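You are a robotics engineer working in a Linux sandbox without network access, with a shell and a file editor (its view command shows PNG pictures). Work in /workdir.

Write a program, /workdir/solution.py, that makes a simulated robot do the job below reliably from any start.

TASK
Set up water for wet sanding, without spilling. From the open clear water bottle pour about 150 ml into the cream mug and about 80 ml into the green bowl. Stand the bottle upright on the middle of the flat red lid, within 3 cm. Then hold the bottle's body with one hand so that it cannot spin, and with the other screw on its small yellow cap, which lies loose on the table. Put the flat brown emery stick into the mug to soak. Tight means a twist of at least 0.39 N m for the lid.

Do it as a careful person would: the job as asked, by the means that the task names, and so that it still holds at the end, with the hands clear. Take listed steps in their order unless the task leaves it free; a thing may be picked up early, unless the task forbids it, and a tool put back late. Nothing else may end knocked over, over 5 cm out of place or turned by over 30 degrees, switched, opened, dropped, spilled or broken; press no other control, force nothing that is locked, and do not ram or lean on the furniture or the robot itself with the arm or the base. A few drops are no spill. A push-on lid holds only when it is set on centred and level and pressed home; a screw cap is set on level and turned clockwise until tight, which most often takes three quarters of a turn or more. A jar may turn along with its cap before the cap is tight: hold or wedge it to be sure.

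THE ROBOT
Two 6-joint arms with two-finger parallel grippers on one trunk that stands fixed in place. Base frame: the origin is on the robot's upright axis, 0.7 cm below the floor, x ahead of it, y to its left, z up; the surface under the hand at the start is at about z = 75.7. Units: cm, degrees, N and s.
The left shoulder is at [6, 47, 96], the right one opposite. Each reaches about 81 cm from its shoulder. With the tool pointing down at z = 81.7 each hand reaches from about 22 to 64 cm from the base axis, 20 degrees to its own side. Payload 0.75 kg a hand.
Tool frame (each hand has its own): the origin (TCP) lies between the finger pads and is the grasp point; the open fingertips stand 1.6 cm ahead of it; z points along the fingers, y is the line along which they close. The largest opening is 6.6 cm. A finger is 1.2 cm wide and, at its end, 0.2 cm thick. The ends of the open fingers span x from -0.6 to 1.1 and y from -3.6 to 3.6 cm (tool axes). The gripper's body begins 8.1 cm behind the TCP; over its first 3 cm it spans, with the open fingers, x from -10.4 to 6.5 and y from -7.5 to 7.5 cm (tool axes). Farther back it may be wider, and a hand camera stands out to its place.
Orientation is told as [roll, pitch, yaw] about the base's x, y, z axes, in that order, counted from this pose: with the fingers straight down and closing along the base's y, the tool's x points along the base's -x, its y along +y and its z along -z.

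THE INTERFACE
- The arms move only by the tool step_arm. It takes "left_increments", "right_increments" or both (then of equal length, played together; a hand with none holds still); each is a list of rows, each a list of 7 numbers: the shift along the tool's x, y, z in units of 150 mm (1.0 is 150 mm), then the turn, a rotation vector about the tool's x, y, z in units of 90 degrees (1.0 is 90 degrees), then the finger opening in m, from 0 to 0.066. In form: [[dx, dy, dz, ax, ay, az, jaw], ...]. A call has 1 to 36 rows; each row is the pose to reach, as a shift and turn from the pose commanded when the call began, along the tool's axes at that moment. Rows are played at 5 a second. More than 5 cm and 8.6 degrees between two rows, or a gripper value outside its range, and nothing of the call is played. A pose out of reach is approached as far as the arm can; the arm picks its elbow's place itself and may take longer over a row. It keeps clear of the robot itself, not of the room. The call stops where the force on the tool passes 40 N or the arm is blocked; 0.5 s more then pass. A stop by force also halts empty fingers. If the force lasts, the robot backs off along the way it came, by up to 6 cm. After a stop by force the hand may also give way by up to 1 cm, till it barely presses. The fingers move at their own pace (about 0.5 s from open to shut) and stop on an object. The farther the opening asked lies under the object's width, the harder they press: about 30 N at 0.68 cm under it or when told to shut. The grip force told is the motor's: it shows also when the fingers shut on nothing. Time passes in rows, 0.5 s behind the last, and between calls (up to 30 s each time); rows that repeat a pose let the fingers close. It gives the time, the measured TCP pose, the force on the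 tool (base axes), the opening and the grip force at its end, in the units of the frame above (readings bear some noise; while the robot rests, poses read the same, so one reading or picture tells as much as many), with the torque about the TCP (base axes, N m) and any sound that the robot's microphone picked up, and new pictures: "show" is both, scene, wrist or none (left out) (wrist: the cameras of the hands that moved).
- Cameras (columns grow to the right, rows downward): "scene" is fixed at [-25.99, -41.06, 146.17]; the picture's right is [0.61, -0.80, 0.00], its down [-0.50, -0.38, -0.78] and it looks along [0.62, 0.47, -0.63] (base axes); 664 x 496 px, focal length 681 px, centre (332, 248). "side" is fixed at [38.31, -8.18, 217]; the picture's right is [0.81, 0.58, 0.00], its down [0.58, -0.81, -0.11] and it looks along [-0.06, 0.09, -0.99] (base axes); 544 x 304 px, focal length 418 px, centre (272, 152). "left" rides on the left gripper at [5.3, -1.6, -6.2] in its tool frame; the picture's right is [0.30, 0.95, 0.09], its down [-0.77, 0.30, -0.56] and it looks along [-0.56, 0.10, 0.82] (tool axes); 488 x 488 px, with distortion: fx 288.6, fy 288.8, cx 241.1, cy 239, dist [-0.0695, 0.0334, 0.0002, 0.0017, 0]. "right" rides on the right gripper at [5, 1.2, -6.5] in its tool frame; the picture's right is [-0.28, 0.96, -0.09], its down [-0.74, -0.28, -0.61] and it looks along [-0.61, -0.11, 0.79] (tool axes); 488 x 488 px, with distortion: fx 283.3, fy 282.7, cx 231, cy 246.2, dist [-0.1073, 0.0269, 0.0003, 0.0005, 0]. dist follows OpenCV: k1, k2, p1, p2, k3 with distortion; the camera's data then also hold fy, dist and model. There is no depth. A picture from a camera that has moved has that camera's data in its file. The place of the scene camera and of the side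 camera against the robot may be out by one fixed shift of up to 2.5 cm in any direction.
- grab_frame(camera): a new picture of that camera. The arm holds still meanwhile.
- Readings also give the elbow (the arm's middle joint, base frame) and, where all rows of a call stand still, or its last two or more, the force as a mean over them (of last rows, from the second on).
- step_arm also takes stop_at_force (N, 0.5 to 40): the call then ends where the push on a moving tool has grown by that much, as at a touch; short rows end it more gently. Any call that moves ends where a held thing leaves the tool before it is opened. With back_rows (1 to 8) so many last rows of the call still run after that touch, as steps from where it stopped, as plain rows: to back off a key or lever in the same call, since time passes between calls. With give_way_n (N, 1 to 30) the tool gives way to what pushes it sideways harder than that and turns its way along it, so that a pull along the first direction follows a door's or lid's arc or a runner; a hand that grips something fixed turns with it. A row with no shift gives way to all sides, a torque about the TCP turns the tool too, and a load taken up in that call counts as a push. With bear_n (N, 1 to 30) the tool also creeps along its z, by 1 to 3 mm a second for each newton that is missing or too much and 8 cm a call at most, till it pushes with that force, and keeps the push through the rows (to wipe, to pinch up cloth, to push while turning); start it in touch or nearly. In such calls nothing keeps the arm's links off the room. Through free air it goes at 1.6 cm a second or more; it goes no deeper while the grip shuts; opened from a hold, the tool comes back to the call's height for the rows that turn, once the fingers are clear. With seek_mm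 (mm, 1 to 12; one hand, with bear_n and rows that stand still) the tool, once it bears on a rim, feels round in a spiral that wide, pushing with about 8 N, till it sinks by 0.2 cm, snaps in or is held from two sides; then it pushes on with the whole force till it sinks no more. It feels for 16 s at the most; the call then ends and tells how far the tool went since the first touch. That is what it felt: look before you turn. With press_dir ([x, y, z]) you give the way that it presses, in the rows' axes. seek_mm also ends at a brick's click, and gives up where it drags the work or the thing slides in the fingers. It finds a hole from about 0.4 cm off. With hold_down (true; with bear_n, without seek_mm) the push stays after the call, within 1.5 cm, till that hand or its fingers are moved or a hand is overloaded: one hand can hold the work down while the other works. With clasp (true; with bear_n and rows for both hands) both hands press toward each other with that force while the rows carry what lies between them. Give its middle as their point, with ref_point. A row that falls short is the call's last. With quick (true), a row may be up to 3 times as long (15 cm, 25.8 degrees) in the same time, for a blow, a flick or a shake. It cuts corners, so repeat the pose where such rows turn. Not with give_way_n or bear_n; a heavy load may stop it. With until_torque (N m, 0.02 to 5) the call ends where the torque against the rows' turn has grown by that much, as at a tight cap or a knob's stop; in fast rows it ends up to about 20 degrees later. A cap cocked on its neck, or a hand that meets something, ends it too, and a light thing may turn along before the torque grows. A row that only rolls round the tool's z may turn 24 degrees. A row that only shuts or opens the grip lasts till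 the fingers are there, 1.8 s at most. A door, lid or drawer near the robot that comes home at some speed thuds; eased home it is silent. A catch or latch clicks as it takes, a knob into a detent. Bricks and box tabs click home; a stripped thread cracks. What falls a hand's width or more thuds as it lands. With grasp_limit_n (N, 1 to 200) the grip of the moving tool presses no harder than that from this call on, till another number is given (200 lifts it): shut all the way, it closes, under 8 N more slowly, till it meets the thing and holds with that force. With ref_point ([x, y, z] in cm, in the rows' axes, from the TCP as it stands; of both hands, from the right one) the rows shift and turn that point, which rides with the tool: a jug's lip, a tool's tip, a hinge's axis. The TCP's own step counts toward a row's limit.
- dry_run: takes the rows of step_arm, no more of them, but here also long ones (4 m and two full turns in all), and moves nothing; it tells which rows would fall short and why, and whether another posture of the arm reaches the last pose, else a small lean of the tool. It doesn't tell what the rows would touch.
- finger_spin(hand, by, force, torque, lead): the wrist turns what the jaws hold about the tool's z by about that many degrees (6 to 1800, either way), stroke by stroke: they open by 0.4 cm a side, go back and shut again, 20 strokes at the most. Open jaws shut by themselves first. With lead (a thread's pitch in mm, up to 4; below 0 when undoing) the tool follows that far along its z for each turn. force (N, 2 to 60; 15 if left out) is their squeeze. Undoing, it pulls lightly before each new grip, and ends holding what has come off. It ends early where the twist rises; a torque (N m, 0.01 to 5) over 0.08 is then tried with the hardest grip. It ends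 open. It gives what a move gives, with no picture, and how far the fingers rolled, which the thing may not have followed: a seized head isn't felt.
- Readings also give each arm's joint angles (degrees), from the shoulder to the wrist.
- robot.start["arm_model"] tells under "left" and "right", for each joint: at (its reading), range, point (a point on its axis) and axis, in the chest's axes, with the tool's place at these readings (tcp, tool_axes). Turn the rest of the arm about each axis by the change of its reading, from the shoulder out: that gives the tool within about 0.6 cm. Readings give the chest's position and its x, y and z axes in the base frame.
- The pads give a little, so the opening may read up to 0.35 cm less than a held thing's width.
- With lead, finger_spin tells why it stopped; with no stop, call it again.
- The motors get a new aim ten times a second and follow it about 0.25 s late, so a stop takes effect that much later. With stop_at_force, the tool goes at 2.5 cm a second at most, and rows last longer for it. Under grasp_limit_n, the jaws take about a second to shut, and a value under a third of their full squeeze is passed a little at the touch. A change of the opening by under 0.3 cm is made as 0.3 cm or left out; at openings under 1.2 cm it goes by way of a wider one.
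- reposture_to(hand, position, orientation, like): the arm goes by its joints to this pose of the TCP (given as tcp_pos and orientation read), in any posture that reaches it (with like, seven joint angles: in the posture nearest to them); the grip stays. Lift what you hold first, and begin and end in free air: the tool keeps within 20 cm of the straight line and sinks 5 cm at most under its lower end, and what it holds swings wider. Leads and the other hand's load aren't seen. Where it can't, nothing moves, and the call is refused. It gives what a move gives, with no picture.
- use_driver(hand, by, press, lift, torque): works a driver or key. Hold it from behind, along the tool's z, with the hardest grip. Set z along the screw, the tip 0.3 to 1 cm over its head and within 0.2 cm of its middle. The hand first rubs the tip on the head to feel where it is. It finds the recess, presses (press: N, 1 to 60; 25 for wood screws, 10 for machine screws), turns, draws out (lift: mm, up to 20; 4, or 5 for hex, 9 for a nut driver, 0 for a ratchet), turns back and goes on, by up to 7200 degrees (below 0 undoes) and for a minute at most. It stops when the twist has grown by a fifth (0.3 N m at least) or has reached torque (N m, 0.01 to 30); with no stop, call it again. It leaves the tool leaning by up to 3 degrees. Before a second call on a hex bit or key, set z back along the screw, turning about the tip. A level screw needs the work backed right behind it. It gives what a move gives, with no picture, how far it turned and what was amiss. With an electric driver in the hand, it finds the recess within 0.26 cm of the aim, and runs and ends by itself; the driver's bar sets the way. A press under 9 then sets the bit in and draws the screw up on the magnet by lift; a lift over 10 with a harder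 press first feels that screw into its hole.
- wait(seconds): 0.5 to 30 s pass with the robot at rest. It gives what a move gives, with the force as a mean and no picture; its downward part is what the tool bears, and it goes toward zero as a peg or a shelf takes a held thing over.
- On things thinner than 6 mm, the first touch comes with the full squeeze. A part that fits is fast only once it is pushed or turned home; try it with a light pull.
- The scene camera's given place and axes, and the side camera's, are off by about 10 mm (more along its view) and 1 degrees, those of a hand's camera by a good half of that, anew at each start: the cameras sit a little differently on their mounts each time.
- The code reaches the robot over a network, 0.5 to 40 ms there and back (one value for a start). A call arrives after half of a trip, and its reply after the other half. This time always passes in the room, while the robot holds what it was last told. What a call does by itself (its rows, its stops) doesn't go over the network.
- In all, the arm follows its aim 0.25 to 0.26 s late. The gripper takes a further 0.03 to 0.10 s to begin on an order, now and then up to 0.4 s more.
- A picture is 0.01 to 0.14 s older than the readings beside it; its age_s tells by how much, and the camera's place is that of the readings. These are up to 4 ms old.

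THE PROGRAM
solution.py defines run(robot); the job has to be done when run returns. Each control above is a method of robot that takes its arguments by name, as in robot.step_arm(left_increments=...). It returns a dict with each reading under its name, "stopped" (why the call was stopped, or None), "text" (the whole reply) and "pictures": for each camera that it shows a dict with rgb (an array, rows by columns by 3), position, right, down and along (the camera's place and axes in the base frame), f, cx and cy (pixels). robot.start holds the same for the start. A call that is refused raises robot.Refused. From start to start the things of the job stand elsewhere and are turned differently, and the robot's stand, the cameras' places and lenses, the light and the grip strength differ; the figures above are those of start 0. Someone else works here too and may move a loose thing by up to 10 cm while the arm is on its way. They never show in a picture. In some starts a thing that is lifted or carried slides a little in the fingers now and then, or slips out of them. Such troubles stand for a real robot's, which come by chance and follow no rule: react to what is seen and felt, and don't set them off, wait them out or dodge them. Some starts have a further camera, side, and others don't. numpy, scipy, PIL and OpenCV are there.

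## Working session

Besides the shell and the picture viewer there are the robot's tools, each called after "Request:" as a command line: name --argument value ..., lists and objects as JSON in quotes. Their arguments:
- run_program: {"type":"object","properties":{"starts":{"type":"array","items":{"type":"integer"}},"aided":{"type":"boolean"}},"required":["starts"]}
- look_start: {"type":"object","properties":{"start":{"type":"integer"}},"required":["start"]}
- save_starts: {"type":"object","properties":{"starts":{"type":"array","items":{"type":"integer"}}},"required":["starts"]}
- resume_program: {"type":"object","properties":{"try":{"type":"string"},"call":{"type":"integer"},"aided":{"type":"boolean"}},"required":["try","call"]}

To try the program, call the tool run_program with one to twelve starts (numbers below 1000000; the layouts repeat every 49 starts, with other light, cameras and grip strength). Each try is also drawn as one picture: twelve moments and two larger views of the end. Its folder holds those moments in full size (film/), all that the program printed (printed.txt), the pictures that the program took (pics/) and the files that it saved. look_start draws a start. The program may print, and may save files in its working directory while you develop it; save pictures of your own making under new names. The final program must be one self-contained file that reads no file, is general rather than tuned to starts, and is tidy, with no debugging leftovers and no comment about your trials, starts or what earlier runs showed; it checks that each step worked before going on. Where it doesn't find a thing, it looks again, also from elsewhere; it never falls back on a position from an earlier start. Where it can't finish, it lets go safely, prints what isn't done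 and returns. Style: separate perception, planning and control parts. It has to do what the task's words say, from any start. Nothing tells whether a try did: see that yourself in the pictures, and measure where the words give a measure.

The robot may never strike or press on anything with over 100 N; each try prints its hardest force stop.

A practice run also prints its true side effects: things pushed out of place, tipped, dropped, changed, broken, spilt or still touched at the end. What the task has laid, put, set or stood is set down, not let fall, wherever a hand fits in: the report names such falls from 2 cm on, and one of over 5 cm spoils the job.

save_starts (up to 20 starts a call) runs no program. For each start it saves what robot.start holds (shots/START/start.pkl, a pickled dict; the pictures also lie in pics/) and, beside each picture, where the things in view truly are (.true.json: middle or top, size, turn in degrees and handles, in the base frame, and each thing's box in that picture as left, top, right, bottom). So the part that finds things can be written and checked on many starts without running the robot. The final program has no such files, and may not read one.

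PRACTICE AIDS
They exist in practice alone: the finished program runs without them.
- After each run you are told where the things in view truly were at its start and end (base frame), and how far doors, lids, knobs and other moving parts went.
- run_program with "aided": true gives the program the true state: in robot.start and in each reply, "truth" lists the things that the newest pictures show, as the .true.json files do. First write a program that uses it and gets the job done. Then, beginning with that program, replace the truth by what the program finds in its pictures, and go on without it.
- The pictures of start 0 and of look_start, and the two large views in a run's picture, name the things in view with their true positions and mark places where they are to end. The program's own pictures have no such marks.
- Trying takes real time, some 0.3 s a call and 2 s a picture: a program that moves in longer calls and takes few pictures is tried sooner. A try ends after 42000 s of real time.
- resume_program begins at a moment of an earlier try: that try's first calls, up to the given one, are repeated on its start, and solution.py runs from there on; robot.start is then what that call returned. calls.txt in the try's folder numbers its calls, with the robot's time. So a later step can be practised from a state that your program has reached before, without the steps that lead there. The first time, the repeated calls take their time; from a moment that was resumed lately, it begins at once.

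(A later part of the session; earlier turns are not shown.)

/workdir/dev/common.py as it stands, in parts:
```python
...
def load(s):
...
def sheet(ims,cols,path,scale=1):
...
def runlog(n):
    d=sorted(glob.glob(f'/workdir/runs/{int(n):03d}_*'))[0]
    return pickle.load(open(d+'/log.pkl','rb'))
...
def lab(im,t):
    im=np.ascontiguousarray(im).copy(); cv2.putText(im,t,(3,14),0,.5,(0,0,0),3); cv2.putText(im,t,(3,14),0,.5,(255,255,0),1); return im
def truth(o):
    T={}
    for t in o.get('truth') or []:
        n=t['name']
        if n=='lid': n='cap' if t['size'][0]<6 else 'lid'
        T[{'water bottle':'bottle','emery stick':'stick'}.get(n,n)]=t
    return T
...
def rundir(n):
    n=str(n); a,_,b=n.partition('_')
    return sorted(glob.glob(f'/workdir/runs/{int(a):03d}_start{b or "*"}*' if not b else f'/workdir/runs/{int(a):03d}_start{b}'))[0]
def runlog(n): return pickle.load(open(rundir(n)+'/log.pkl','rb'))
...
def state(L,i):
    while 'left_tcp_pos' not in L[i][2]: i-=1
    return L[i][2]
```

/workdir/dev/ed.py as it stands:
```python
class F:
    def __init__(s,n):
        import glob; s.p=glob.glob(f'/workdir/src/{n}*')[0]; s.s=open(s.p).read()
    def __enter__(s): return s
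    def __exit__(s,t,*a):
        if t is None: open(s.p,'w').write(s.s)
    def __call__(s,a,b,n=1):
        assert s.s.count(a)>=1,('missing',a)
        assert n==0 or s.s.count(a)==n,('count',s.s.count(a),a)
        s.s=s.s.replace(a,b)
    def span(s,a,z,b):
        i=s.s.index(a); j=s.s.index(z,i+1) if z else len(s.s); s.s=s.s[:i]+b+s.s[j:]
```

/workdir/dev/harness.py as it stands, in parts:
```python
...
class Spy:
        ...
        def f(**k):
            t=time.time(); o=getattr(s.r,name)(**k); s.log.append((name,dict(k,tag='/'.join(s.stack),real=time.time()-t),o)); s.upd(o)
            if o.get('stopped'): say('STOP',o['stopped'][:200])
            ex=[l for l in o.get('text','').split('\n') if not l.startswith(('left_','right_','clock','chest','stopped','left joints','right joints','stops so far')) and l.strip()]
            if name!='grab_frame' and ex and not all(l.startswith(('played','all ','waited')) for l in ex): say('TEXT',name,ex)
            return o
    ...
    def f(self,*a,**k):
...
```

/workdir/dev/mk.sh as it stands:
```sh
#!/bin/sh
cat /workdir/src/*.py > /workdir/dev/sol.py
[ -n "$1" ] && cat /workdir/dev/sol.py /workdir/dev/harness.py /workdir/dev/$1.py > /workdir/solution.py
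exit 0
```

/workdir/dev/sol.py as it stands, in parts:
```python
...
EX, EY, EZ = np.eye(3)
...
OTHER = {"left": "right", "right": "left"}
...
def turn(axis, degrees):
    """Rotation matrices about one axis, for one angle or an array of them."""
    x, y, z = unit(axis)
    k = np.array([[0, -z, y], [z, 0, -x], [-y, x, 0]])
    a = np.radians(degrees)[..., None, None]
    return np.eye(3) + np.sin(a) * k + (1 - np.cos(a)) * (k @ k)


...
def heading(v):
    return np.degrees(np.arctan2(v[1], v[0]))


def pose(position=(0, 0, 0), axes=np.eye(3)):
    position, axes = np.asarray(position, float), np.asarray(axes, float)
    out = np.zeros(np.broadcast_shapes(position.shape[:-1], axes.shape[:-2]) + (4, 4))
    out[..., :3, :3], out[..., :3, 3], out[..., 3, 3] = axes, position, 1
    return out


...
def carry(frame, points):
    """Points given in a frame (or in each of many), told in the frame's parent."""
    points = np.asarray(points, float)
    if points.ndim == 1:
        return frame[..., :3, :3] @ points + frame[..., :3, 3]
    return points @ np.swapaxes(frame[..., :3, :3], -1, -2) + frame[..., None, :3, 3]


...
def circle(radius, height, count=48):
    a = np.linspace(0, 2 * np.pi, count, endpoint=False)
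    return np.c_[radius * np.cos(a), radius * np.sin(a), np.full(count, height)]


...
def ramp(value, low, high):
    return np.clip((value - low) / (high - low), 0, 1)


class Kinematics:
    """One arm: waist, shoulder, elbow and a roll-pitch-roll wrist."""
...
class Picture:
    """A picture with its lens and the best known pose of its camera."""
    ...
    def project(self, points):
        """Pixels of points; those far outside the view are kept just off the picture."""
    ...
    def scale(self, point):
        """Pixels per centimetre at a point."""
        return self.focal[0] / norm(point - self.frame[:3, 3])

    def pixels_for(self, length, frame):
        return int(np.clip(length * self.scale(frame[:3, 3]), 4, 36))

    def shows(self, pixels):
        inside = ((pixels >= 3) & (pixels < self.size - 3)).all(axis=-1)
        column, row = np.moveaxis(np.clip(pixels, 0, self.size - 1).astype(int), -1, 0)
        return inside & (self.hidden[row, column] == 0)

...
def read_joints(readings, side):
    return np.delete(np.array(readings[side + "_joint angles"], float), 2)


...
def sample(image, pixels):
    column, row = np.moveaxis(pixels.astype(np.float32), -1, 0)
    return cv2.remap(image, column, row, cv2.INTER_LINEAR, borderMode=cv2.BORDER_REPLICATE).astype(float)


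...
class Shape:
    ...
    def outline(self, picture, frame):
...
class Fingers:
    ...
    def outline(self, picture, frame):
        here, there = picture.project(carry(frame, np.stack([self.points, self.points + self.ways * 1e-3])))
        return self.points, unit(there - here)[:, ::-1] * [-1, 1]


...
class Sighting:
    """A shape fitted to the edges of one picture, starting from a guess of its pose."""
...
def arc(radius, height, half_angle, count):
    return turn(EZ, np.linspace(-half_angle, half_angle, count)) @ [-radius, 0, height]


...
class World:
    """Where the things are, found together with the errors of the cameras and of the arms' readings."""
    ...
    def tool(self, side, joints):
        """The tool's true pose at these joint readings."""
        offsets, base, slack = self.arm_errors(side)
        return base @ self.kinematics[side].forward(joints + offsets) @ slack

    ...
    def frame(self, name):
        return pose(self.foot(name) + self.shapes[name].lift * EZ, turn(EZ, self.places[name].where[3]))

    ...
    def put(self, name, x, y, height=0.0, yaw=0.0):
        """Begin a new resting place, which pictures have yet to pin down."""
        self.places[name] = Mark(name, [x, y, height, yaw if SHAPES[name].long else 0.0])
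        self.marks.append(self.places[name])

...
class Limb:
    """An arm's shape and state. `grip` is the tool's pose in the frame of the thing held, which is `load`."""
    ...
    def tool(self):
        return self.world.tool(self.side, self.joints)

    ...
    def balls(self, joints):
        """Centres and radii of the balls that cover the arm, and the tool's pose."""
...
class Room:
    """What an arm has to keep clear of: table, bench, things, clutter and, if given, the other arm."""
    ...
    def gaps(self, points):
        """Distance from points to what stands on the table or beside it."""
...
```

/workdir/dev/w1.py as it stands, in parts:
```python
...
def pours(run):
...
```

View /tmp/a.png

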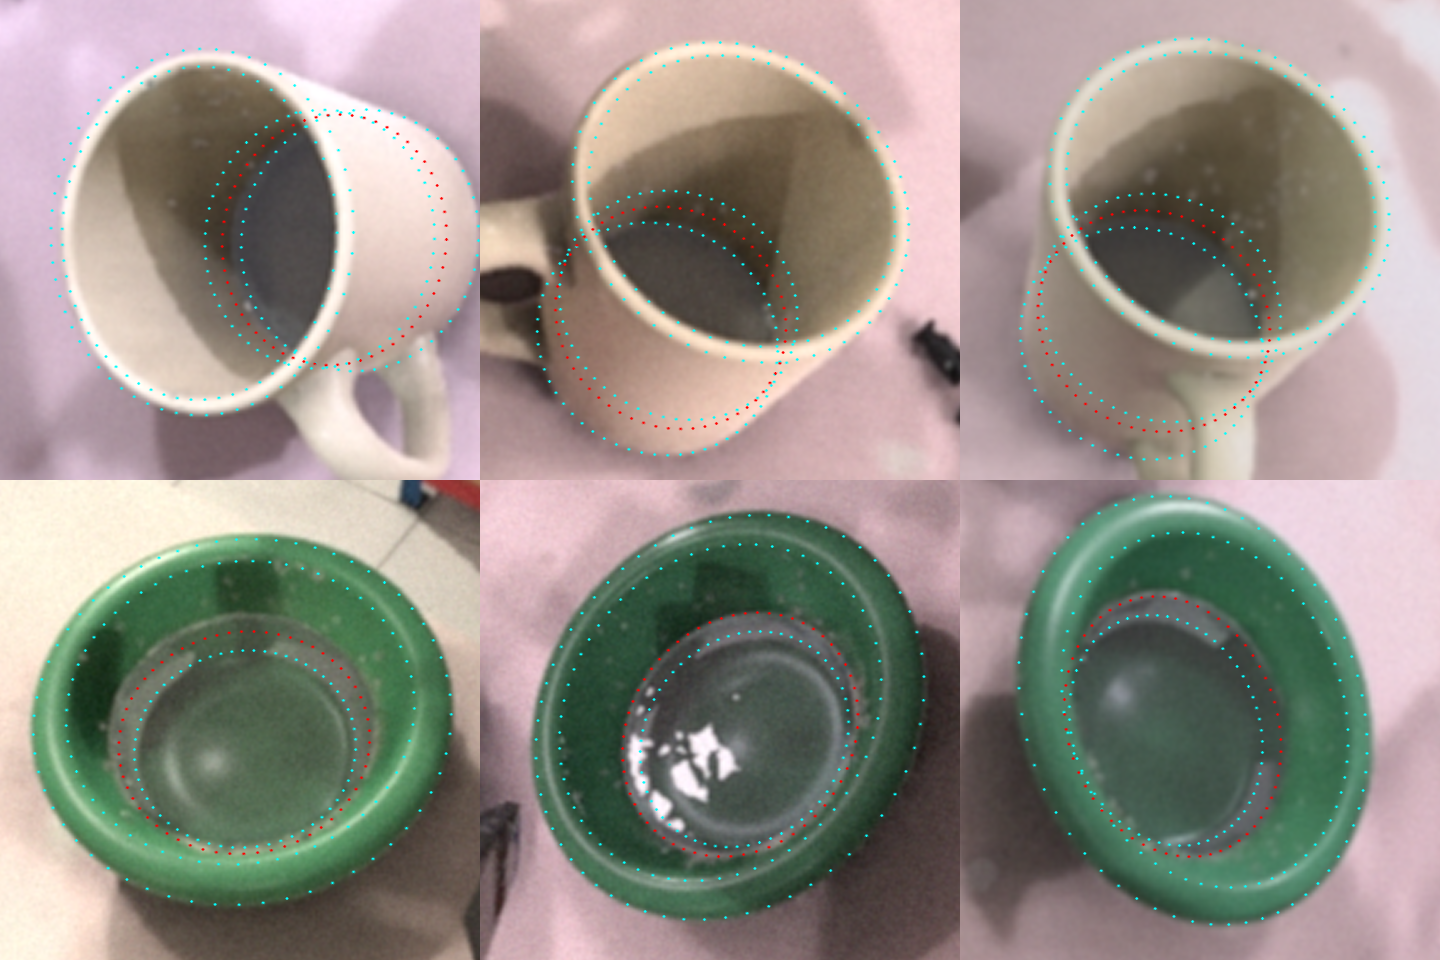

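```bash
cd /workdir/dev; cat >> w1.py <<'EOF'
def world_of(run,note):
    st=runlog(run)[0][2]
    W=S.World({h:S.Kinematics(h,st) for h in S.MIRROR}); W.errors=note['errors']; W.table[0,0]=note['table']
    for n,w in note['places'].items(): W.put(n,*w)
    W.handles=note['handles']; return W
EOF
python3 - <<'EOF'
from w1 import *
ims=[]
for v in ('mug','bowl'):
    for r in ('17_52','17_62','17_68','17_77'):
        P,foot,note=pours(r)[v]; p=P[-3]; W=world_of(r,note); h=S.OTHER[p.source]
        B=W.tool(h,S.read_joints(p.state,h))@np.linalg.inv(note['grips'][h][1])
        im=p.rgb.copy(); k=1
        lim=S.Limb(h,W); lim.opening=5.7; c,rad,_=lim.balls(S.read_joints(p.state,h))
        if r=='17_68' and v=='mug':
            u=p.project(foot+[0,0,8]); k=3; M=np.array([[k,0,244-k*u[0]+60],[0,k,244-k*u[1]]]); im=cv2.warpAffine(im,M,(488,488),flags=cv2.INTER_CUBIC)
            for a,b in zip(c,rad): cv2.circle(im,tuple((p.project(a)@M[:,:2].T+M[:,2]).astype(int)),int(b*k*p.scale(a)),(255,0,0),1)
            print((S.Room(W,['bottle']).gaps(c)-rad).round(1), (c[:,2]-rad-W.table_height).round(1))
        else: M=np.eye(3)[:2]
        for rr,z in [(1.3,21.3),(1.6,19.8),(3.2,12.3)]:
            for a in p.project(S.carry(B,S.circle(rr,z,30)))@M[:,:2].T+M[:,2]: cv2.circle(im,tuple((a*16).astype(int)),12,(0,255,255),-1,cv2.LINE_AA,4)
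        ims.append(lab(im,r)); print(r,v,S.carry(B,[0,0,21.3])-foot)
sheet(ims,4,'/tmp/a.png',.85)
EOF
grep -n -i "mug" ../runs/017_start68/printed.txt | cut -c1-200 | head -20
```

```text
17_52 mug [ 0.13  0.45 12.48]
17_62 mug [-0.    0.55 12.63]
[ 9.3  8.8  8.3  7.9  7.4  6.7  5.8  5.2 10.3  7.   7.7 10.5 10.5  6.5  3.3 11.  17.2 15.6 15.8 13.1 19.5 12.9  6.4] [13.8 13.9 14.  13.9  7.9  7.4  6.7  5.8 16.3  5.3 10.2 11.2 11.9 11.6 10.9 10.1 34.1 28.5 22.9 17.3 39.  33.8 28.7]
17_68 mug [-0.52  0.34 12.67]
17_77 mug [-0.22  0.58 12.78]
17_52 bowl [ 0.88 -0.65  8.78]
17_62 bowl [ 1.06 -0.44  8.46]
17_68 bowl [0.24 0.94 9.14]
17_77 bowl [ 0.2  -1.04  8.66]
15:[27 t=75]  survey() -> None lid [-0.3 -0.2 -1. ] le9ri9sc7si10; bowl [-0.3 -0.2  0. ] le7ri6sc6si9; mug [-0.2 -0.4  0.1] le4sc8si6; cap [-0.3 -0.2 -0. ] le10ri6sc9si10; bottle [-0.3 -0.1  0. ] le8s
16:[27 t=75]  pour(mug)
17:[27 t=75]   bring(bottle, ., mug)
22:[31 t=87]       glance(left, bottle) -> True lid [-0.3 -0.2 -1. ] ri9sc8si6; bowl [-0.3 -0.3  0. ] ri6si8; mug [-0.1 -0.4  0.1] sc8si6; cap [-0.2 -0.2 -0. ] ri6sc8si6; bottle [-0.2 -0.1 -0. ] le9sc
24:[33 t=90]       glance(left, bottle) -> True lid [-0.3 -0.2 -1. ] ri9sc8si6; bowl [-0.3 -0.3  0. ] ri6si8; mug [-0.2 -0.4  0.1] sc8si6; cap [-0.2 -0.2 -0. ] ri6sc8si6; bottle [-0.2 -0.1 -0. ] le6; 
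34:[42 t=107]    glance(left, mug) -> False lid [-0.3 -0.2 -1. ] ri9sc6si10; bowl [-0.3 -0.3  0. ] ri6sc8si9; mug [-0.2 -0.3  0.2] sc7si6; cap [-0.2 -0.2 -0. ] ri6sc6si9; bottle [ 19.7 -19.7  -3.1] ; 
35:[42 t=107]    find(mug)
37:[46 t=112]    find(mug) -> None lid [-0.3 -0.2 -1. ] ; bowl [-0.3 -0.3  0.1] ; mug [-0.2 -0.3  0.2] ri7sc8si6; cap [-0.2 -0.2 -0. ] ; bottle [ 19.7 -19.7  -3.1] ; stick [-0.3 -0.2  0.1]  
42:[50 t=119]    glance(left, mug) -> False lid [-0.3 -0.2 -1. ] sc6si10; bowl [-0.3 -0.3  0.1] sc8si9; mug [-0.2 -0.3  0.3] sc7si6; cap [-0.2 -0.2  0. ] sc7si8; bottle [ 19.7 -19.7  -3.1] ; stick [-0
43:[50 t=119]    find(mug)
45:[54 t=126]    find(mug) -> None lid [-0.3 -0.2 -1. ] ; bowl [-0.3 -0.3  0.1] ; mug [-0.2 -0.3  0.3] ri7sc7si6; cap [-0.2 -0.2  0. ] ; bottle [ 19.7 -19.7  -3.1] ; stick [-0.3 -0.2  0.1]  
46:[54 t=126]   bring(bottle, ., mug) -> (left,Plan(2.1 left #590 [  32.   28.  128.  103.  -84. -121.]))  cpu 1.7
48:[56 t=130]   glance(right, mug) -> True lid [-0.3 -0.2 -1. ] ri8; bowl [-0.3 -0.3  0.1] ri5; mug [-0.1 -0.4  0.2] ri7; cap [-0.2 -0.2  0. ] ri7; bottle [ 19.7 -19.7  -3. ] ; stick [-0.3 -0.2  0.1] 
50:[58 t=131]   glance(right, mug, False) -> True lid [-0.3 -0.2 -1. ] ri7; bowl [-0.3 -0.3  0.1] ri4; mug [-0.1 -0.4  0.2] ri7; cap [-0.2 -0.2  0. ] ri8; bottle [ 20.  -19.8  -2.9] ; stick [-0.3 -0.2
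66:[89 t=149]   glance(right, mug, False) -> True lid [-0.3 -0.2 -1. ] ri7; bowl [-0.3 -0.3  0.1] ri4; mug [-0.1 -0.3  0.2] ri7; cap [-0.2 -0.2  0. ] ri8; bottle [ 20.1 -19.8  -3.1] ; stick [-0.3 -0.2
67:[90 t=149]   glance(left, mug, False) -> False lid [-0.3 -0.2 -1. ] ri7; bowl [-0.3 -0.3  0.1] ri4; mug [-0.1 -0.3  0.2] ; cap [-0.2 -0.2  0. ] ri8; bottle [ 20.1 -19.8  -3.1] ; stick [-0.3 -0.2  0
68:[92 t=152]   glance(right, mug, False) -> True lid [-0.3 -0.2 -1. ] ri8; bowl [-0.3 -0.3  0.1] ri5; mug [-0.1 -0.3  0.1] ri7; cap [-0.2 -0.2  0. ] ri8; bottle [ 20.1 -19.8  -3.1] ; stick [-0.3 -0.2
75:[97 t=162]    glance(left, bowl) -> False lid [-0.3 -0.2 -1. ] ri8sc7si8; bowl [-0.2 -0.4  0.1] si8; mug [-0.1 -0.4  0.2] ri7sc8si6; cap [-0.2 -0.2  0. ] ri8sc9; bottle [-5.3  4.5 -2.4] ; stick [-0
78:[101 t=167]    find(bowl) -> None lid [-0.3 -0.2 -1. ] ; bowl [-0.3 -0.3  0. ] ri10si8; mug [-0.1 -0.4  0.2] ; cap [-0.2 -0.2  0. ] ; bottle [-5.3  4.4 -2.4] ; stick [-0.3 -0.2  0.1]  
81:[103 t=170]   glance(right, bowl) -> True lid [-0.3 -0.2 -1. ] ri5; bowl [-0.3 -0.4  0. ] ri10; mug [-0.1 -0.4  0.2] ; cap [-0.2 -0.2  0. ] ; bottle [-5.3  4.4 -2.4] ; stick [-0.3 -0.2  0.1] ; slac
```

View /tmp/a.png

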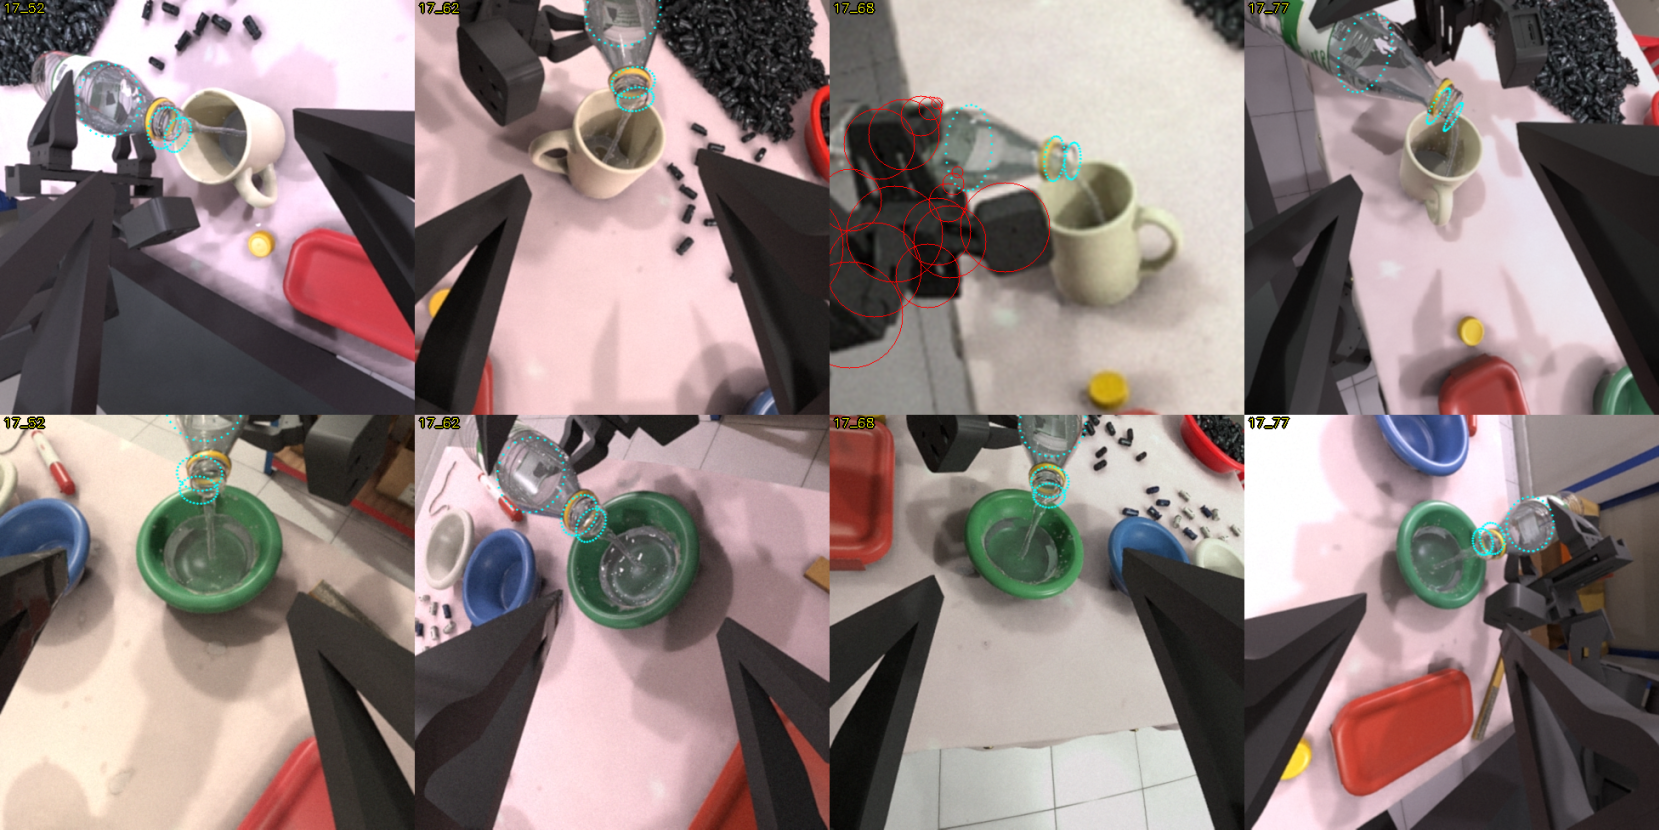

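```bash
cd /workdir/dev; python3 - <<'EOF'
from w1 import *
L=runlog('17_68'); last=None
for i,(n,k,o) in enumerate(L):
    t=truth(o).get('mug')
    if t:
        c=(t['centre'],t['yaw'])
        if c!=last: print(i,k.get('tag'),c)
        last=c
EOF
awk -F'[][ ]' '$2>=136 && $2<=190' ../runs/017_start68/printed.txt | grep -v "line(" | cut -c1-150 | head -40
```

```text
0 None ([51.2, 39.3, 80.7], -33.0)
162 set_cap/bring:cap:bottle/take:cap/pick_up:cap/reach:cap/line ([51.7, 39.4, 80.7], -28.0)
[138 t=199]    glance(left, lid) -> False lid [-0.3 -0.2 -1. ] sc7si9; bowl [-0.3 -0.3  0. ] ri10sc9si10; mug [-0.1 -0.4  0.2] sc8si6; cap [-0.2 -0.2 
[138 t=199]    find(lid)
[139 t=204]    r travel([36.4 43.6 72.2 75.5 47.7 73.4]) -> None dq=[-0.2  0.2 -0.9 -0.2 -0.   0.6] q=[36. 44. 71. 75. 48. 74.] F=[-17.3, -12.6, 1.9] 
[142 t=204]    find(lid) -> None lid [-0.3 -0.2 -1. ] ri9sc7si9; bowl [-0.3 -0.3  0. ] ; mug [-0.1 -0.4  0.2] ; cap [-0.2 -0.2 -0. ] ; bottle [20.3 13
[142 t=204]   bring(bottle, ., lid) -> (left,Plan(0.2 left #28 [ 58.  37. 106.  87. -69. -40.]))  
[142 t=204]   lower(left, Plan(0.2 left #28 [ 58.  37. 106.  87. -69. -40.]))
[143 t=208]   r travel([ 10.  -35.  115.   75.3  40.   74. ]) -> None dq=[ 0.1  0.  -0.1 -0.6 -0.4  0.5] q=[ 10. -35. 115.  75.  40.  74.] F=[10.1, -1
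[144 t=210]   l travel([ 58.4  26.6 106.4  90.3 -67.8 -50.5]) -> None dq=[ 0.3  0.2 -0.1  0.6 -0.2  0.1] q=[ 59.  27. 106.  91. -68. -50.] F=[-7.7, 10
[146 t=215]   let_go(left)
[147 t=216]   l set_jaw(6.60) -> None q=[ 58.  38. 106.  85. -70. -39.] F=[-5.7, 9.5, 5.0] jaw=6.61 0.1 
[152 t=222]   glance(left, bottle) -> True lid [-0.3 -0.2 -1. ] ri9sc6si9; bowl [-0.3 -0.3  0. ] sc8si10; mug [-0.1 -0.4  0.2] sc8si6; cap [-0.2 -0.2 
[152 t=222]  set_cap()
[152 t=222]   bring(cap, ., bottle)
[152 t=222]    take(cap, .)
[152 t=222]     pick_up(cap, Plan(11.0 left #0 [ 19.  28. 130. 159.  26.  10.]))
[152 t=222]      reach(left, cap, Plan(11.0 left #0 [ 19.  28. 130. 159.  26.  10.]), 4.60)
[153 t=224]      l set_jaw(4.60, 1) -> None q=[ 67.  25. 110.  94. -75. -48.] F=[2.6, -1.5, -5.3] jaw=4.5 0.1 
[155 t=233]      l travel([ 15.5   8.7 143.6 144.8  21.1  21.4]) -> None dq=[-0.  -0.1 -0.2 -0.7  0.1  0.8] q=[ 16.   9. 143. 144.  21.  22.] F=[1.4, 
[158 t=233]       glance(left, cap) -> True lid [-0.3 -0.2 -1. ] ri9le6si9; bowl [-0.3 -0.3  0. ] sc9si10; mug [-0.1 -0.4  0.2] sc8si6; cap [-0.2 -0.2
[160 t=236]       glance(left, cap) -> True lid [-0.3 -0.2 -1. ] ri9si9le5; bowl [-0.3 -0.3  0. ] sc9si10; mug [-0.1 -0.4  0.2] sc8si6; cap [-0.2 -0.2
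[163 t=241]      reach(left, cap, Plan(11.0 left #0 [ 19.  28. 130. 159.  26.  10.]), 4.60) -> True  
[164 t=244]      l set_jaw(0, 5) -> None q=[ 16.  29. 129. 143.  27.  17.] F=[-2.2, -1.1, 4.8] jaw=3.1 12.6 
[164 t=244]      grasp(left, cap) -> None grip [0.84 0.   1.66] 
[165 t=246]    take(cap, .) -> (left,Plan(0.4 left #17 [ 47.   7. 103. 140. -39.  61.]))  
[166 t=252]   l travel([ 51.7  -3.1 114.1 126.1 -36.5  79.2]) -> None dq=[-0.2 -0.1 -0.4  1.2 -0.4 -1. ] q=[ 52.  -3. 114. 127. -37.  78.] F=[-0.7, -0
[169 t=252]    glance(left, bottle) -> False lid [-0.3 -0.2 -1. ] ri9sc6si9; bowl [-0.3 -0.3  0. ] le8sc9si10; mug [-0.5 -0.3  0.2] sc8si6; cap [  4.5
[169 t=252]    find(bottle)
[170 t=256]    r travel([ 45.9  17.4  75.2  44.6  33.3 124.2]) -> None dq=[ 0.1  0.1 -0.3 -0.1 -0.2  0.1] q=[ 46.  18.  75.  44.  33. 124.] F=[-13.7, 
[173 t=256]    find(bottle) -> None lid [-0.3 -0.2 -1. ] ; bowl [-0.3 -0.3 -0. ] le8; mug [-0.5 -0.3  0.2] ; cap [  4.5  10.7 -25.9] ; bottle [-0.2 -0
[173 t=256]   bring(cap, ., bottle) -> (left,Plan(0.4 left #17 [ 47.   7. 103. 140. -39.  61.]))  cpu 1.2
[174 t=260]  r travel([ 10.  -35.  115.   44.5  33.1 124.3]) -> None dq=[-0.3  0.6 -0.3  1.   0.2 -1. ] q=[ 10. -34. 115.  46.  33. 123.] F=[9.8, 3.9,
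[186 t=283]   let_go(left, Plan(0.4 left #17 [ 47.   7. 103. 140. -39.  61.]))
[187 t=285]   l set_jaw(4.60) -> None q=[ 50.  10.  99. 135. -48.  75.] F=[-0.1, 0.9, 0.1] jaw=4.61 0.0 
[190 t=288]  screw_cap()
```

```bash
cd /workdir/dev; python3 - <<'EOF'
from w1 import *
r='17_68'; L=runlog(r); N=dict(pickle.load(open(rundir(r)+'/notes.pkl','rb'))); W=world_of(r,N[160])
print({n:W.foot(n) for n in W.places},W.handles)
for i in (159,161,162,163,164):
    lim=S.Limb('left',W); lim.opening=4.6; c,rad,T=lim.balls(S.read_joints(state(L,i),'left'))
    print(i,T[:3,3],T[:3,0],(S.Room(W,['cap']).gaps(c)-rad).round(1), state(L,i)['left_wrist_force'])
sheet([L[157][2]['pictures']['scene']['rgb'] if 'scene' in L[157][2]['pictures'] else L[156][2]['pictures']['left']['rgb'],L[160][2]['pictures']['left']['rgb']],2,'/tmp/a.png')
EOF
awk -F'[][ ]' '$2>=159 && $2<=164' ../runs/017_start68/printed.txt | grep "line(" | cut -c1-190
```

```text
{'lid': array([45.24, 16.12, 75.89]), 'bowl': array([62.92, 10.14, 75.92]), 'mug': array([49.49, 39.97, 76.09]), 'cap': array([46.52, 28.  , 75.9 ]), 'bottle': array([45.72, 16.49, 78.34]), 'stick': array([38.42, -0.97, 75.96])} {'mug': np.float64(319.61238158393195), 'stick': np.float64(74.38854620054525)}
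159 [44.3  29.95 79.76] [ 0.52 -0.48  0.71] [ 2.5  2.8  3.6  5.4  4.6  3.6  2.1  0.6  8.9 -0.1  4.8  7.4 10.6  7.6  7.9  5.  17.2 14.9 14.4 15.6 20.  13.5  7. ] [-8.3, 0.1, 6.3]
161 [44.27 29.93 79.55] [ 0.54 -0.46  0.7 ] [ 2.4  2.6  3.3  5.1  4.6  3.6  2.2  0.8  8.5  0.2  5.1  7.7 10.9  8.   8.3  5.  17.2 14.8 14.3 15.7 20.  13.5  7. ] [9.0, -0.6, -10.5]
162 [45.96 28.39 77.76] [ 0.54 -0.46  0.71] [ 0.8  0.8  0.9  2.4  4.6  4.5  2.8  0.8  5.7 -0.8  4.   5.8  8.6  6.6  6.9  5.  17.3 15.7 15.9 13.2 19.6 13.   6.5] [-8.8, 3.1, 8.6]
163 [45.87 28.47 77.54] [ 0.53 -0.46  0.71] [ 0.9  0.9  0.9  2.3  4.6  4.5  2.8  0.7  5.6 -0.8  4.   5.8  8.5  6.7  6.9  5.  17.2 15.7 15.9 13.1 19.6 12.9  6.4] [-2.0, -1.2, 2.8]
164 [45.92 28.58 77.53] [ 0.54 -0.46  0.71] [ 1.   1.   1.   2.4  4.8  4.4  2.7  0.6  5.6 -0.9  4.   5.7  8.5  6.6  6.9  4.9 17.2 15.7 15.9 13.1 19.6 12.9  6.4] [-2.2, -1.1, 4.8]
[159 t=236]      l line([44.4 30.  79.7]) -> None err=[-0.02 -0.06  0.04] [-0.  -0.3 -0.3] q=[ 13.  23. 133. 134.  27.  23.] F=[-8.3, 0.1, 6.3] jaw=4.5 0.1 
[161 t=237]      l line([44.3 29.9 79.7]) -> None err=[-0.03  0.06 -0.15] [0.3 0.1 0.2] q=[ 15.  23. 134. 140.  26.  20.] F=[9.0, -0.6, -10.5] jaw=4.5 0.2 
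[162 t=240]      l line([45.9 28.5 77.6]) -> None err=[ 0.04 -0.1   0.18] [-0.1 -0.  -0.1] q=[ 16.  28. 129. 142.  26.  18.] F=[-8.8, 3.1, 8.6] jaw=4.5 0.0 
[163 t=241]      l line([45.9 28.5 77.6]) -> None err=[-0.05 -0.03 -0.04] [-0.2 -0.2 -0.3] q=[ 16.  29. 129. 143.  27.  18.] F=[-2.0, -1.2, 2.8] jaw=4.5 0.1 
```

View /tmp/a.png

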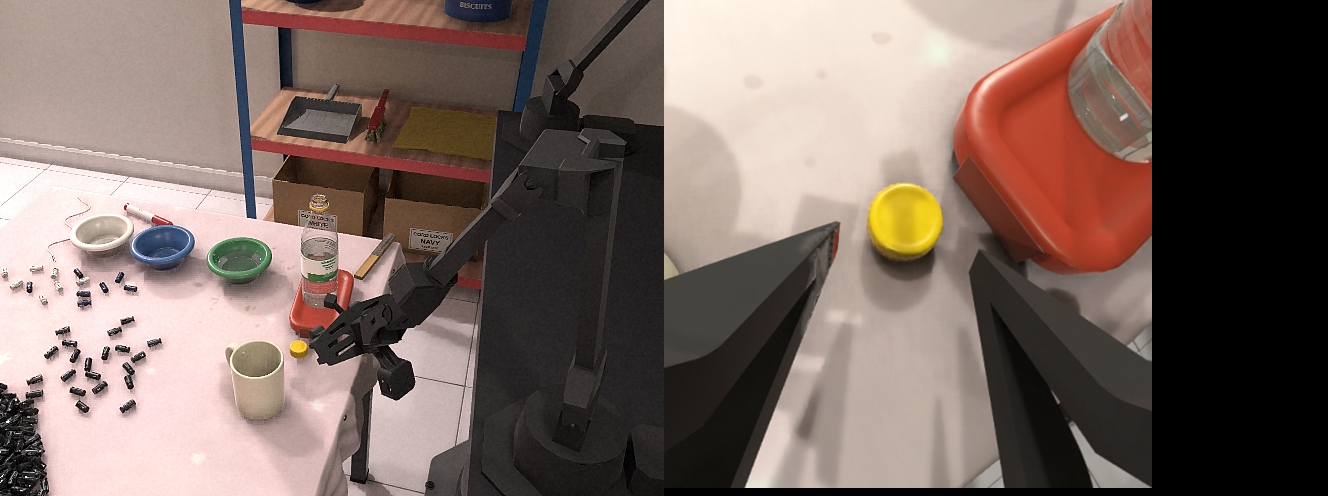

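```bash
cd /workdir/dev; cat > w3.py <<'EOF'
from w1 import *
from scipy import ndimage
INS={"mug": np.array([[0.0,2.6],[0.6, 3.2], [1.0, 3.45], [9.4, 3.55]]),"bowl": np.array([[0.2,2.2],[0.4, 2.7], [0.7, 3.2], [2.0, 4.0], [3.9, 5.05]])}
def unroll(p,v,F):
    I=INS[v]; H=np.linspace(I[0,0],I[-1,0],110); wall=np.array([S.circle(np.interp(h,*I.T),h,90) for h in H]); eye=S.carry(np.linalg.inv(F),p.frame[:3,3])
    wall=wall@S.turn(S.EZ,-S.heading(eye))
    m=wall+(eye-wall)*((I[-1,0]-H)/(eye[2]-H))[:,None,None]; seen=np.linalg.norm(m[...,:2],axis=-1)<I[-1,1]-.2
    u=p.project(S.carry(F,wall)); rgb=S.sample(cv2.GaussianBlur(p.rgb,(0,0),.7),u); r,g,b=np.moveaxis(np.log(rgb/p.cloth+.02),2,0)
    return H,rgb,(b-(r+g)/2)*2+1 if v=='mug' else (r+b)/2-g+1,seen&p.shows(u)
if __name__=='__main__':
  ims=[]
  for v in ('mug','bowl'):
    for r in ('17_52','17_62','17_77'):
        P,foot,note=pours(r)[v]
        for k in (1,-8,-7,-6,-5,-4,-3,-1):
            H,rgb,w,seen=unroll(P[k],v,S.pose(foot))
            ims.append(np.hstack([rgb*seen[...,None],np.dstack([np.clip(w*200,0,255)*seen]*3)])[::-1].astype(np.uint8))
  sheet(ims,8,'/tmp/a.png',1.1)
EOF
python3 w3.py
```

```text
(no output)
```

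View /tmp/a.png

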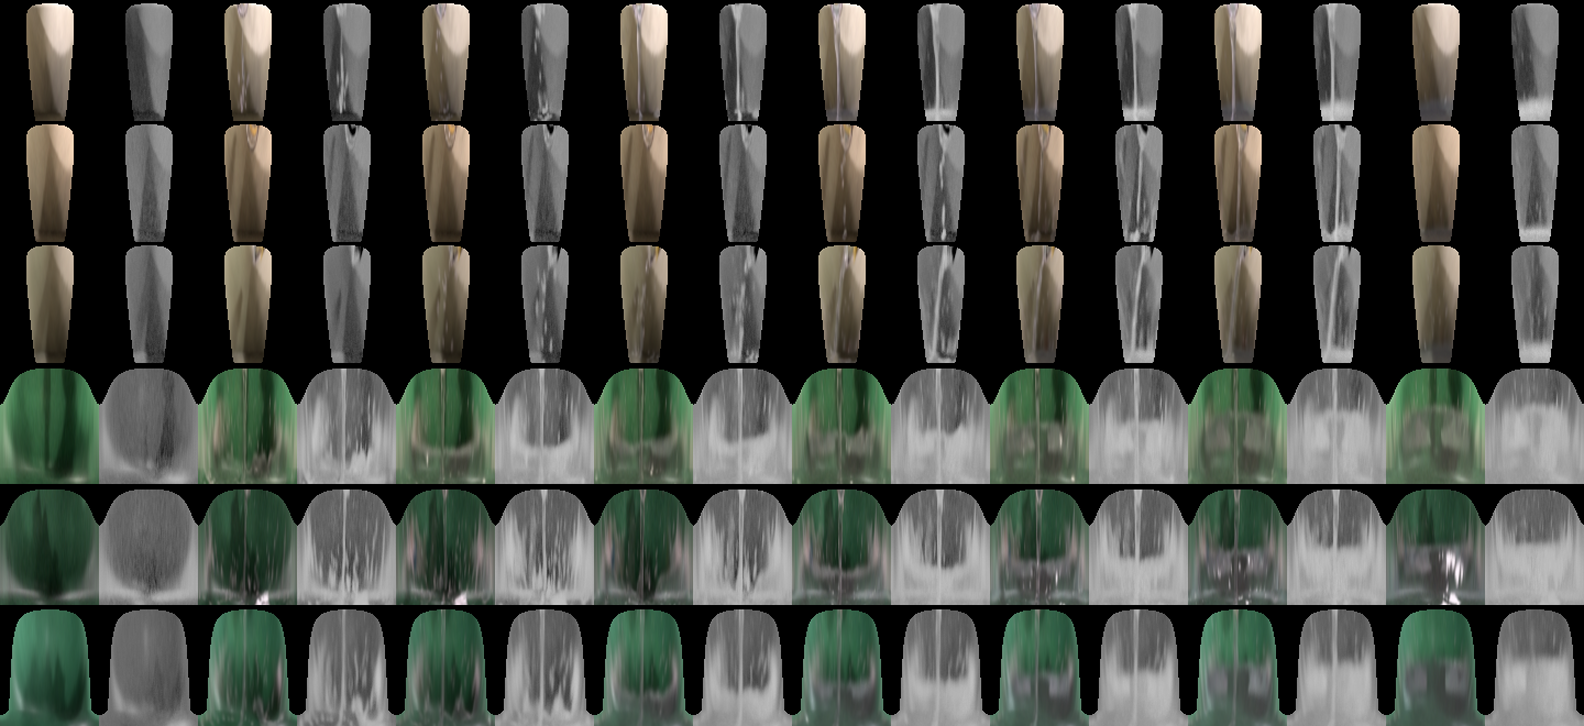

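```bash
cd /workdir/dev; cat > ../src/25_water.py <<'EOF'

# ---------------------------------------------------------------- perception: water in a vessel

def volume_below(vessel, level):
    heights, radii = INSIDES[vessel].T
    slices = np.linspace(heights[0], max(level, heights[0]), 50)
    return np.pi * np.mean(np.interp(slices, heights, radii) ** 2) * (slices[-1] - slices[0])


def far_wall(vessel, eye):
    """Rows of points on the inner wall opposite an eye (in the vessel's frame), and which of them it sees."""
    (floor, _), (top, mouth) = INSIDES[vessel][[0, -1]]
    heights = np.arange(floor - 0.4, top - 0.3, 0.04)
    wall = np.array([arc(np.interp(h, *INSIDES[vessel].T), h, 60, 40) for h in heights]) @ turn(EZ, -heading(eye))
    passing = wall + (eye - wall) * (top - wall[..., 2:]) / (eye[2] - wall[..., 2:])
    return wall, norm(passing[..., :2], axis=-1) < mouth - 0.2


def water_level(picture, vessel, stand):
    """Height at which the water's grey ends on the vessel's far wall, or 0 if no such edge shows."""
    wall, seen = far_wall(vessel, carry(inv(stand), picture.frame[:3, 3]))
    pixels = picture.project(carry(stand, wall))
    seen &= picture.shows(pixels)
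    smooth = cv2.GaussianBlur(picture.rgb.astype(np.float32), (0, 0), 0.8)
    colour = np.log(sample(smooth, pixels) / picture.cloth + 0.04) @ WALL_COLOURS[vessel]
    blur = 1.5 / np.median(norm(np.diff(pixels, axis=0), axis=-1))
    rises = ndimage.gaussian_filter1d(colour, blur, axis=0, order=1) * 3.5 * blur
    edges = np.ma.median(np.ma.masked_array(rises, ~seen), axis=1).filled(0) * ramp(seen.sum(axis=1), 6, 14)
    if DBG: return wall[edges.argmax(), 0, 2],edges
    return wall[edges.argmax(), 0, 2] * (edges.max() > 0.1)

EOF
python3 - <<'EOF'
from ed import F
with F('05') as f: f('''
# Half length''','''
# Heights inside a vessel, from its floor to its mouth, and its radius there.
INSIDES = {"mug": np.array([[0.6, 3.2], [1.0, 3.45], [9.4, 3.55]]),
           "bowl": np.array([[0.4, 2.7], [0.7, 3.2], [2.0, 4.0], [3.9, 5.05]])}
# Weights of red, green and blue that tell a vessel's dry wall from water.
WALL_COLOURS = {"mug": [0.5, 0.5, -1.0], "bowl": [-0.5, 1.0, -0.5]}

# Half length''')
EOF
sh mk.sh; python3 - <<'EOF'
from w1 import *
S.DBG=1
for v in ('mug','bowl'):
    for r in ('17_52','17_62','17_68','17_77'):
        P,foot,note=pours(r)[v]; o=[]
        for p in P[-13:]:
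            h,e=S.water_level(p,v,S.pose(foot)); k=e.argmax(); e2=e.copy(); e2[max(k-(25 if v=='mug' else 10),0):k+(25 if v=='mug' else 10)]=0
            o.append(f'{h:.2f}({e.max()*100:.0f},{e2.max()*100:.0f})')
        print(r,v,*o,round(S.volume_below(v,h)))
EOF
```

```text
17_52 mug 1.72(0,0) 1.76(0,0) 3.40(0,0) 1.72(1,0) 1.80(1,0) 1.76(1,1) 0.88(2,1) 1.12(2,1) 0.92(16,2) 1.00(17,2) 1.44(15,1) 1.60(19,1) 1.60(20,1) 36
17_62 mug 5.00(1,1) 0.60(1,1) 0.36(1,0) 1.96(1,1) 0.44(2,0) 0.44(0,0) 0.44(1,1) 4.84(0,0) 0.44(1,1) 0.88(6,1) 1.00(9,2) 1.00(19,2) 1.12(21,1) 18
17_68 mug 2.72(14,1) 2.72(15,2) 2.72(17,2) 2.72(17,0) 2.72(14,1) 2.72(17,0) 2.72(17,1) 2.72(16,1) 2.72(11,3) 2.72(13,3) 2.72(11,3) 2.72(14,1) 2.72(14,0) 79
17_77 mug 0.56(2,0) 0.44(2,0) 0.56(2,0) 0.56(3,0) 0.56(3,0) 0.48(2,0) 0.56(2,1) 1.00(8,1) 1.76(5,3) 1.04(9,3) 1.04(13,4) 1.52(16,2) 1.52(15,2) 33
17_52 bowl 0.84(12,2) 0.84(13,3) 0.92(14,3) 1.16(11,2) 0.84(17,2) 1.00(17,4) 1.36(35,3) 1.56(30,2) 1.84(28,2) 2.12(30,3) 2.44(27,3) 2.64(28,3) 2.64(28,3) 96
17_62 bowl 0.64(28,9) 0.68(26,7) 0.64(29,8) 0.64(28,6) 0.64(28,9) 1.04(15,9) 0.80(13,9) 0.76(13,8) 1.36(39,2) 1.64(40,1) 1.96(38,3) 2.08(37,3) 2.08(36,3) 65
17_68 bowl 0.84(14,1) 0.84(15,2) 0.88(17,2) 0.88(15,2) 0.96(20,4) 1.16(28,5) 1.20(42,5) 1.44(32,5) 1.64(36,5) 1.92(36,6) 2.20(28,5) 2.44(29,6) 2.40(25,5) 83
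17_77 bowl 0.88(10,1) 0.84(11,1) 0.84(10,1) 0.92(9,1) 0.88(12,5) 0.88(12,6) 0.88(23,3) 1.32(34,2) 1.60(35,4) 1.88(35,7) 2.12(33,5) 2.24(31,7) 2.24(33,6) 74
```

```bash
cd /workdir/dev; python3 - <<'EOF'
import numpy as np
z=np.arange(0.3,21.3,.1); r=np.interp(z,[0.3,1.5,5.5,6,11.8,12.3,13.5,16,18.8,21.3],[2.5,3.1,3.1,2.88,2.88,3.1,3.05,2.25,1.15,1.1])
X,Y,Z=np.meshgrid(np.arange(-3.2,3.2,.08),np.arange(-3.2,3.2,.08),z,indexing='ij'); m=X**2+Y**2<r**2; dv=.08*.08*.1
print(m.sum()*dv)
for t in [50,55,60,64,68,70,72,74,76,78,80,82,84,86,88,90,92,94,96,98,100,104,108]:
    a=np.radians(t); h=(Z-21.3)*np.cos(a)-(X-1.1)*np.sin(a); print(t,round((m&(h<0)).sum()*dv),end='; ')
EOF
```

```text
456.89984000000004
50 452; 55 451; 60 447; 64 441; 68 430; 70 422; 72 412; 74 400; 76 384; 78 360; 80 327; 82 287; 84 245; 86 201; 88 158; 90 118; 92 77; 94 44; 96 20; 98 9; 100 4; 104 0; 108 0; 
```

```bash
cd /workdir/dev; cat > ../src/25_water.py <<'EOF'

# ---------------------------------------------------------------- perception: water in a vessel

def volume_below(vessel, level):
    heights, radii = INSIDES[vessel].T
    slices = np.linspace(heights[0], max(level, heights[0]), 50)
    return np.pi * np.mean(np.interp(slices, heights, radii) ** 2) * (slices[-1] - slices[0])


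class Gauge:
    """Reads a vessel's content from a camera at rest: the water's grey climbs the far wall.

    `first` is a picture from before, when the vessel held `content`.
    """

    def __init__(self, vessel, foot, first, content):
        self.vessel, self.content, self.cloth = vessel, content, first.cloth
        (floor, _), (top, mouth) = INSIDES[vessel][[0, -1]]
        eye, self.heights = first.frame[:3, 3] - foot, np.arange(floor - 0.4, top - 0.3, 0.03)
        wall = np.array([arc(np.interp(h, *INSIDES[vessel].T), h, 60, 40) for h in self.heights])
        wall = wall @ turn(EZ, -heading(eye))
        in_mouth = wall + (eye - wall) * (top - wall[..., 2:]) / (eye[2] - wall[..., 2:])
        self.pixels = first.project(foot + wall)
        self.seen = (norm(in_mouth[..., :2], axis=-1) < mouth - 0.2) & first.shows(self.pixels)
        self.before = self.colours(first)

    def colours(self, picture):
        smooth = cv2.GaussianBlur(picture.rgb.astype(np.float32), (0, 0), 0.8)
        return np.log(sample(smooth, self.pixels) / self.cloth + 0.04) @ WALL_COLOURS[self.vessel]

    def read(self, picture):
        blur = 1.5 / np.median(norm(np.diff(self.pixels, axis=0), axis=-1))
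        rises = ndimage.gaussian_filter1d(self.colours(picture) - self.before, blur, axis=0, order=1) * 3.5 * blur
        edges = np.ma.median(np.ma.masked_array(rises, ~self.seen), axis=1).filled(0)
        edges = edges * ramp(self.seen.sum(axis=1), 6, 14)
        level = self.heights[edges.argmax()] if edges.max() > 0.055 else 0
        return max(self.content, volume_below(self.vessel, level))

EOF
sh mk.sh; sed -i 's/^        level = self.heights\[edges.argmax/        self.e=edges\n&/' sol.py; python3 - <<'EOF'
from w1 import *
for v in ('mug','bowl'):
    for r in ('17_52','17_62','17_68','17_77'):
        P,foot,note=pours(r)[v]; o=[]; G=S.Gauge(v,foot,P[1],0)
        for p in P[-13:]:
            h=G.read(p); e=G.e; k=e.argmax(); e2=e.copy(); e2[max(k-(35 if v=='mug' else 14),0):k+(35 if v=='mug' else 14)]=0
            o.append(f'{h:.0f}({e.max()*100:.0f},{e2.max()*100:.0f})')
        print(r,v,*o)
EOF
python3 - <<'EOF'
from w1 import *
ims=[]
for r in ('17_52','17_62','17_68','17_77'):
    L=runlog(r); N=dict(pickle.load(open(rundir(r)+'/notes.pkl','rb')))
    I=[i for i,(n,k,o) in enumerate(L) if n=='grab_frame' and k['tag'].startswith('screw_cap/reach:bottle/glance') and k['camera'] in S.MIRROR]
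    for i in I[:2]:
        h=L[i][1]['camera']; note=N[min(j for j in N if j>=i)]; p=S.Picture(h,L[i][2]['pictures'][h],state(L,i),note['cloths'][h]); p.frame=note['frames'][h]
        W=world_of(r,note); sh=S.CAPPED_BOTTLE; g=S.pose(W.foot('bottle')+sh.lift*S.EZ); s=S.Sighting(p,sh,g,p.pixels_for(1.2,g)); im=p.rgb.copy()
        for F,col in ((g,(255,0,0)),(s.frame,(0,0,255))):
            for a in p.project(S.carry(F,list(sh.outline(p,F))[0])): cv2.circle(im,tuple(a.astype(int)),1,col,-1)
        ims.append(lab(im,f'{r} {i} {s.fit:.2f} {s.cover:.2f}'))
sheet(ims,4,'/tmp/a.png',.8)
EOF
```

```text
17_52 mug 0(1,0) 0(1,0) 0(1,0) 0(1,1) 0(1,1) 0(1,1) 11(6,3) 10(7,1) 6(23,2) 12(24,3) 27(17,1) 33(20,2) 39(21,4)
17_62 mug 0(1,1) 0(1,1) 0(1,1) 0(1,1) 0(2,1) 0(1,1) 0(1,1) 0(1,1) 0(1,1) 7(9,1) 10(12,2) 19(20,2) 19(22,1)
17_68 mug 0(1,1) 0(3,1) 0(2,1) 0(1,1) 0(2,1) 0(1,1) 0(2,1) 0(1,1) 0(3,1) 0(1,1) 0(2,1) 0(1,1) 0(1,0)
17_77 mug 0(1,1) 0(0,0) 0(1,0) 0(0,0) 0(1,0) 0(1,1) 0(2,1) 0(5,3) 0(5,4) 18(11,3) 15(13,4) 36(15,2) 34(16,2)
17_52 bowl 0(1,1) 0(1,1) 0(2,1) 25(9,1) 0(4,3) 21(7,5) 32(36,1) 39(31,3) 52(29,3) 68(31,4) 86(28,4) 96(29,5) 96(29,4)
17_62 bowl 0(3,2) 0(2,2) 0(3,2) 0(2,1) 56(6,3) 22(9,8) 26(9,7) 28(9,6) 33(39,5) 45(43,3) 59(39,4) 66(37,5) 66(37,6)
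17_68 bowl 0(1,1) 0(1,1) 0(1,1) 0(3,3) 0(5,4) 25(24,6) 25(38,4) 36(35,3) 46(38,5) 57(39,6) 73(34,4) 83(32,5) 84(31,5)
17_77 bowl 0(1,1) 0(2,0) 0(1,1) 0(3,1) 37(6,5) 28(8,5) 14(11,5) 31(36,5) 42(36,7) 54(37,9) 66(35,7) 73(32,8) 71(33,9)
```

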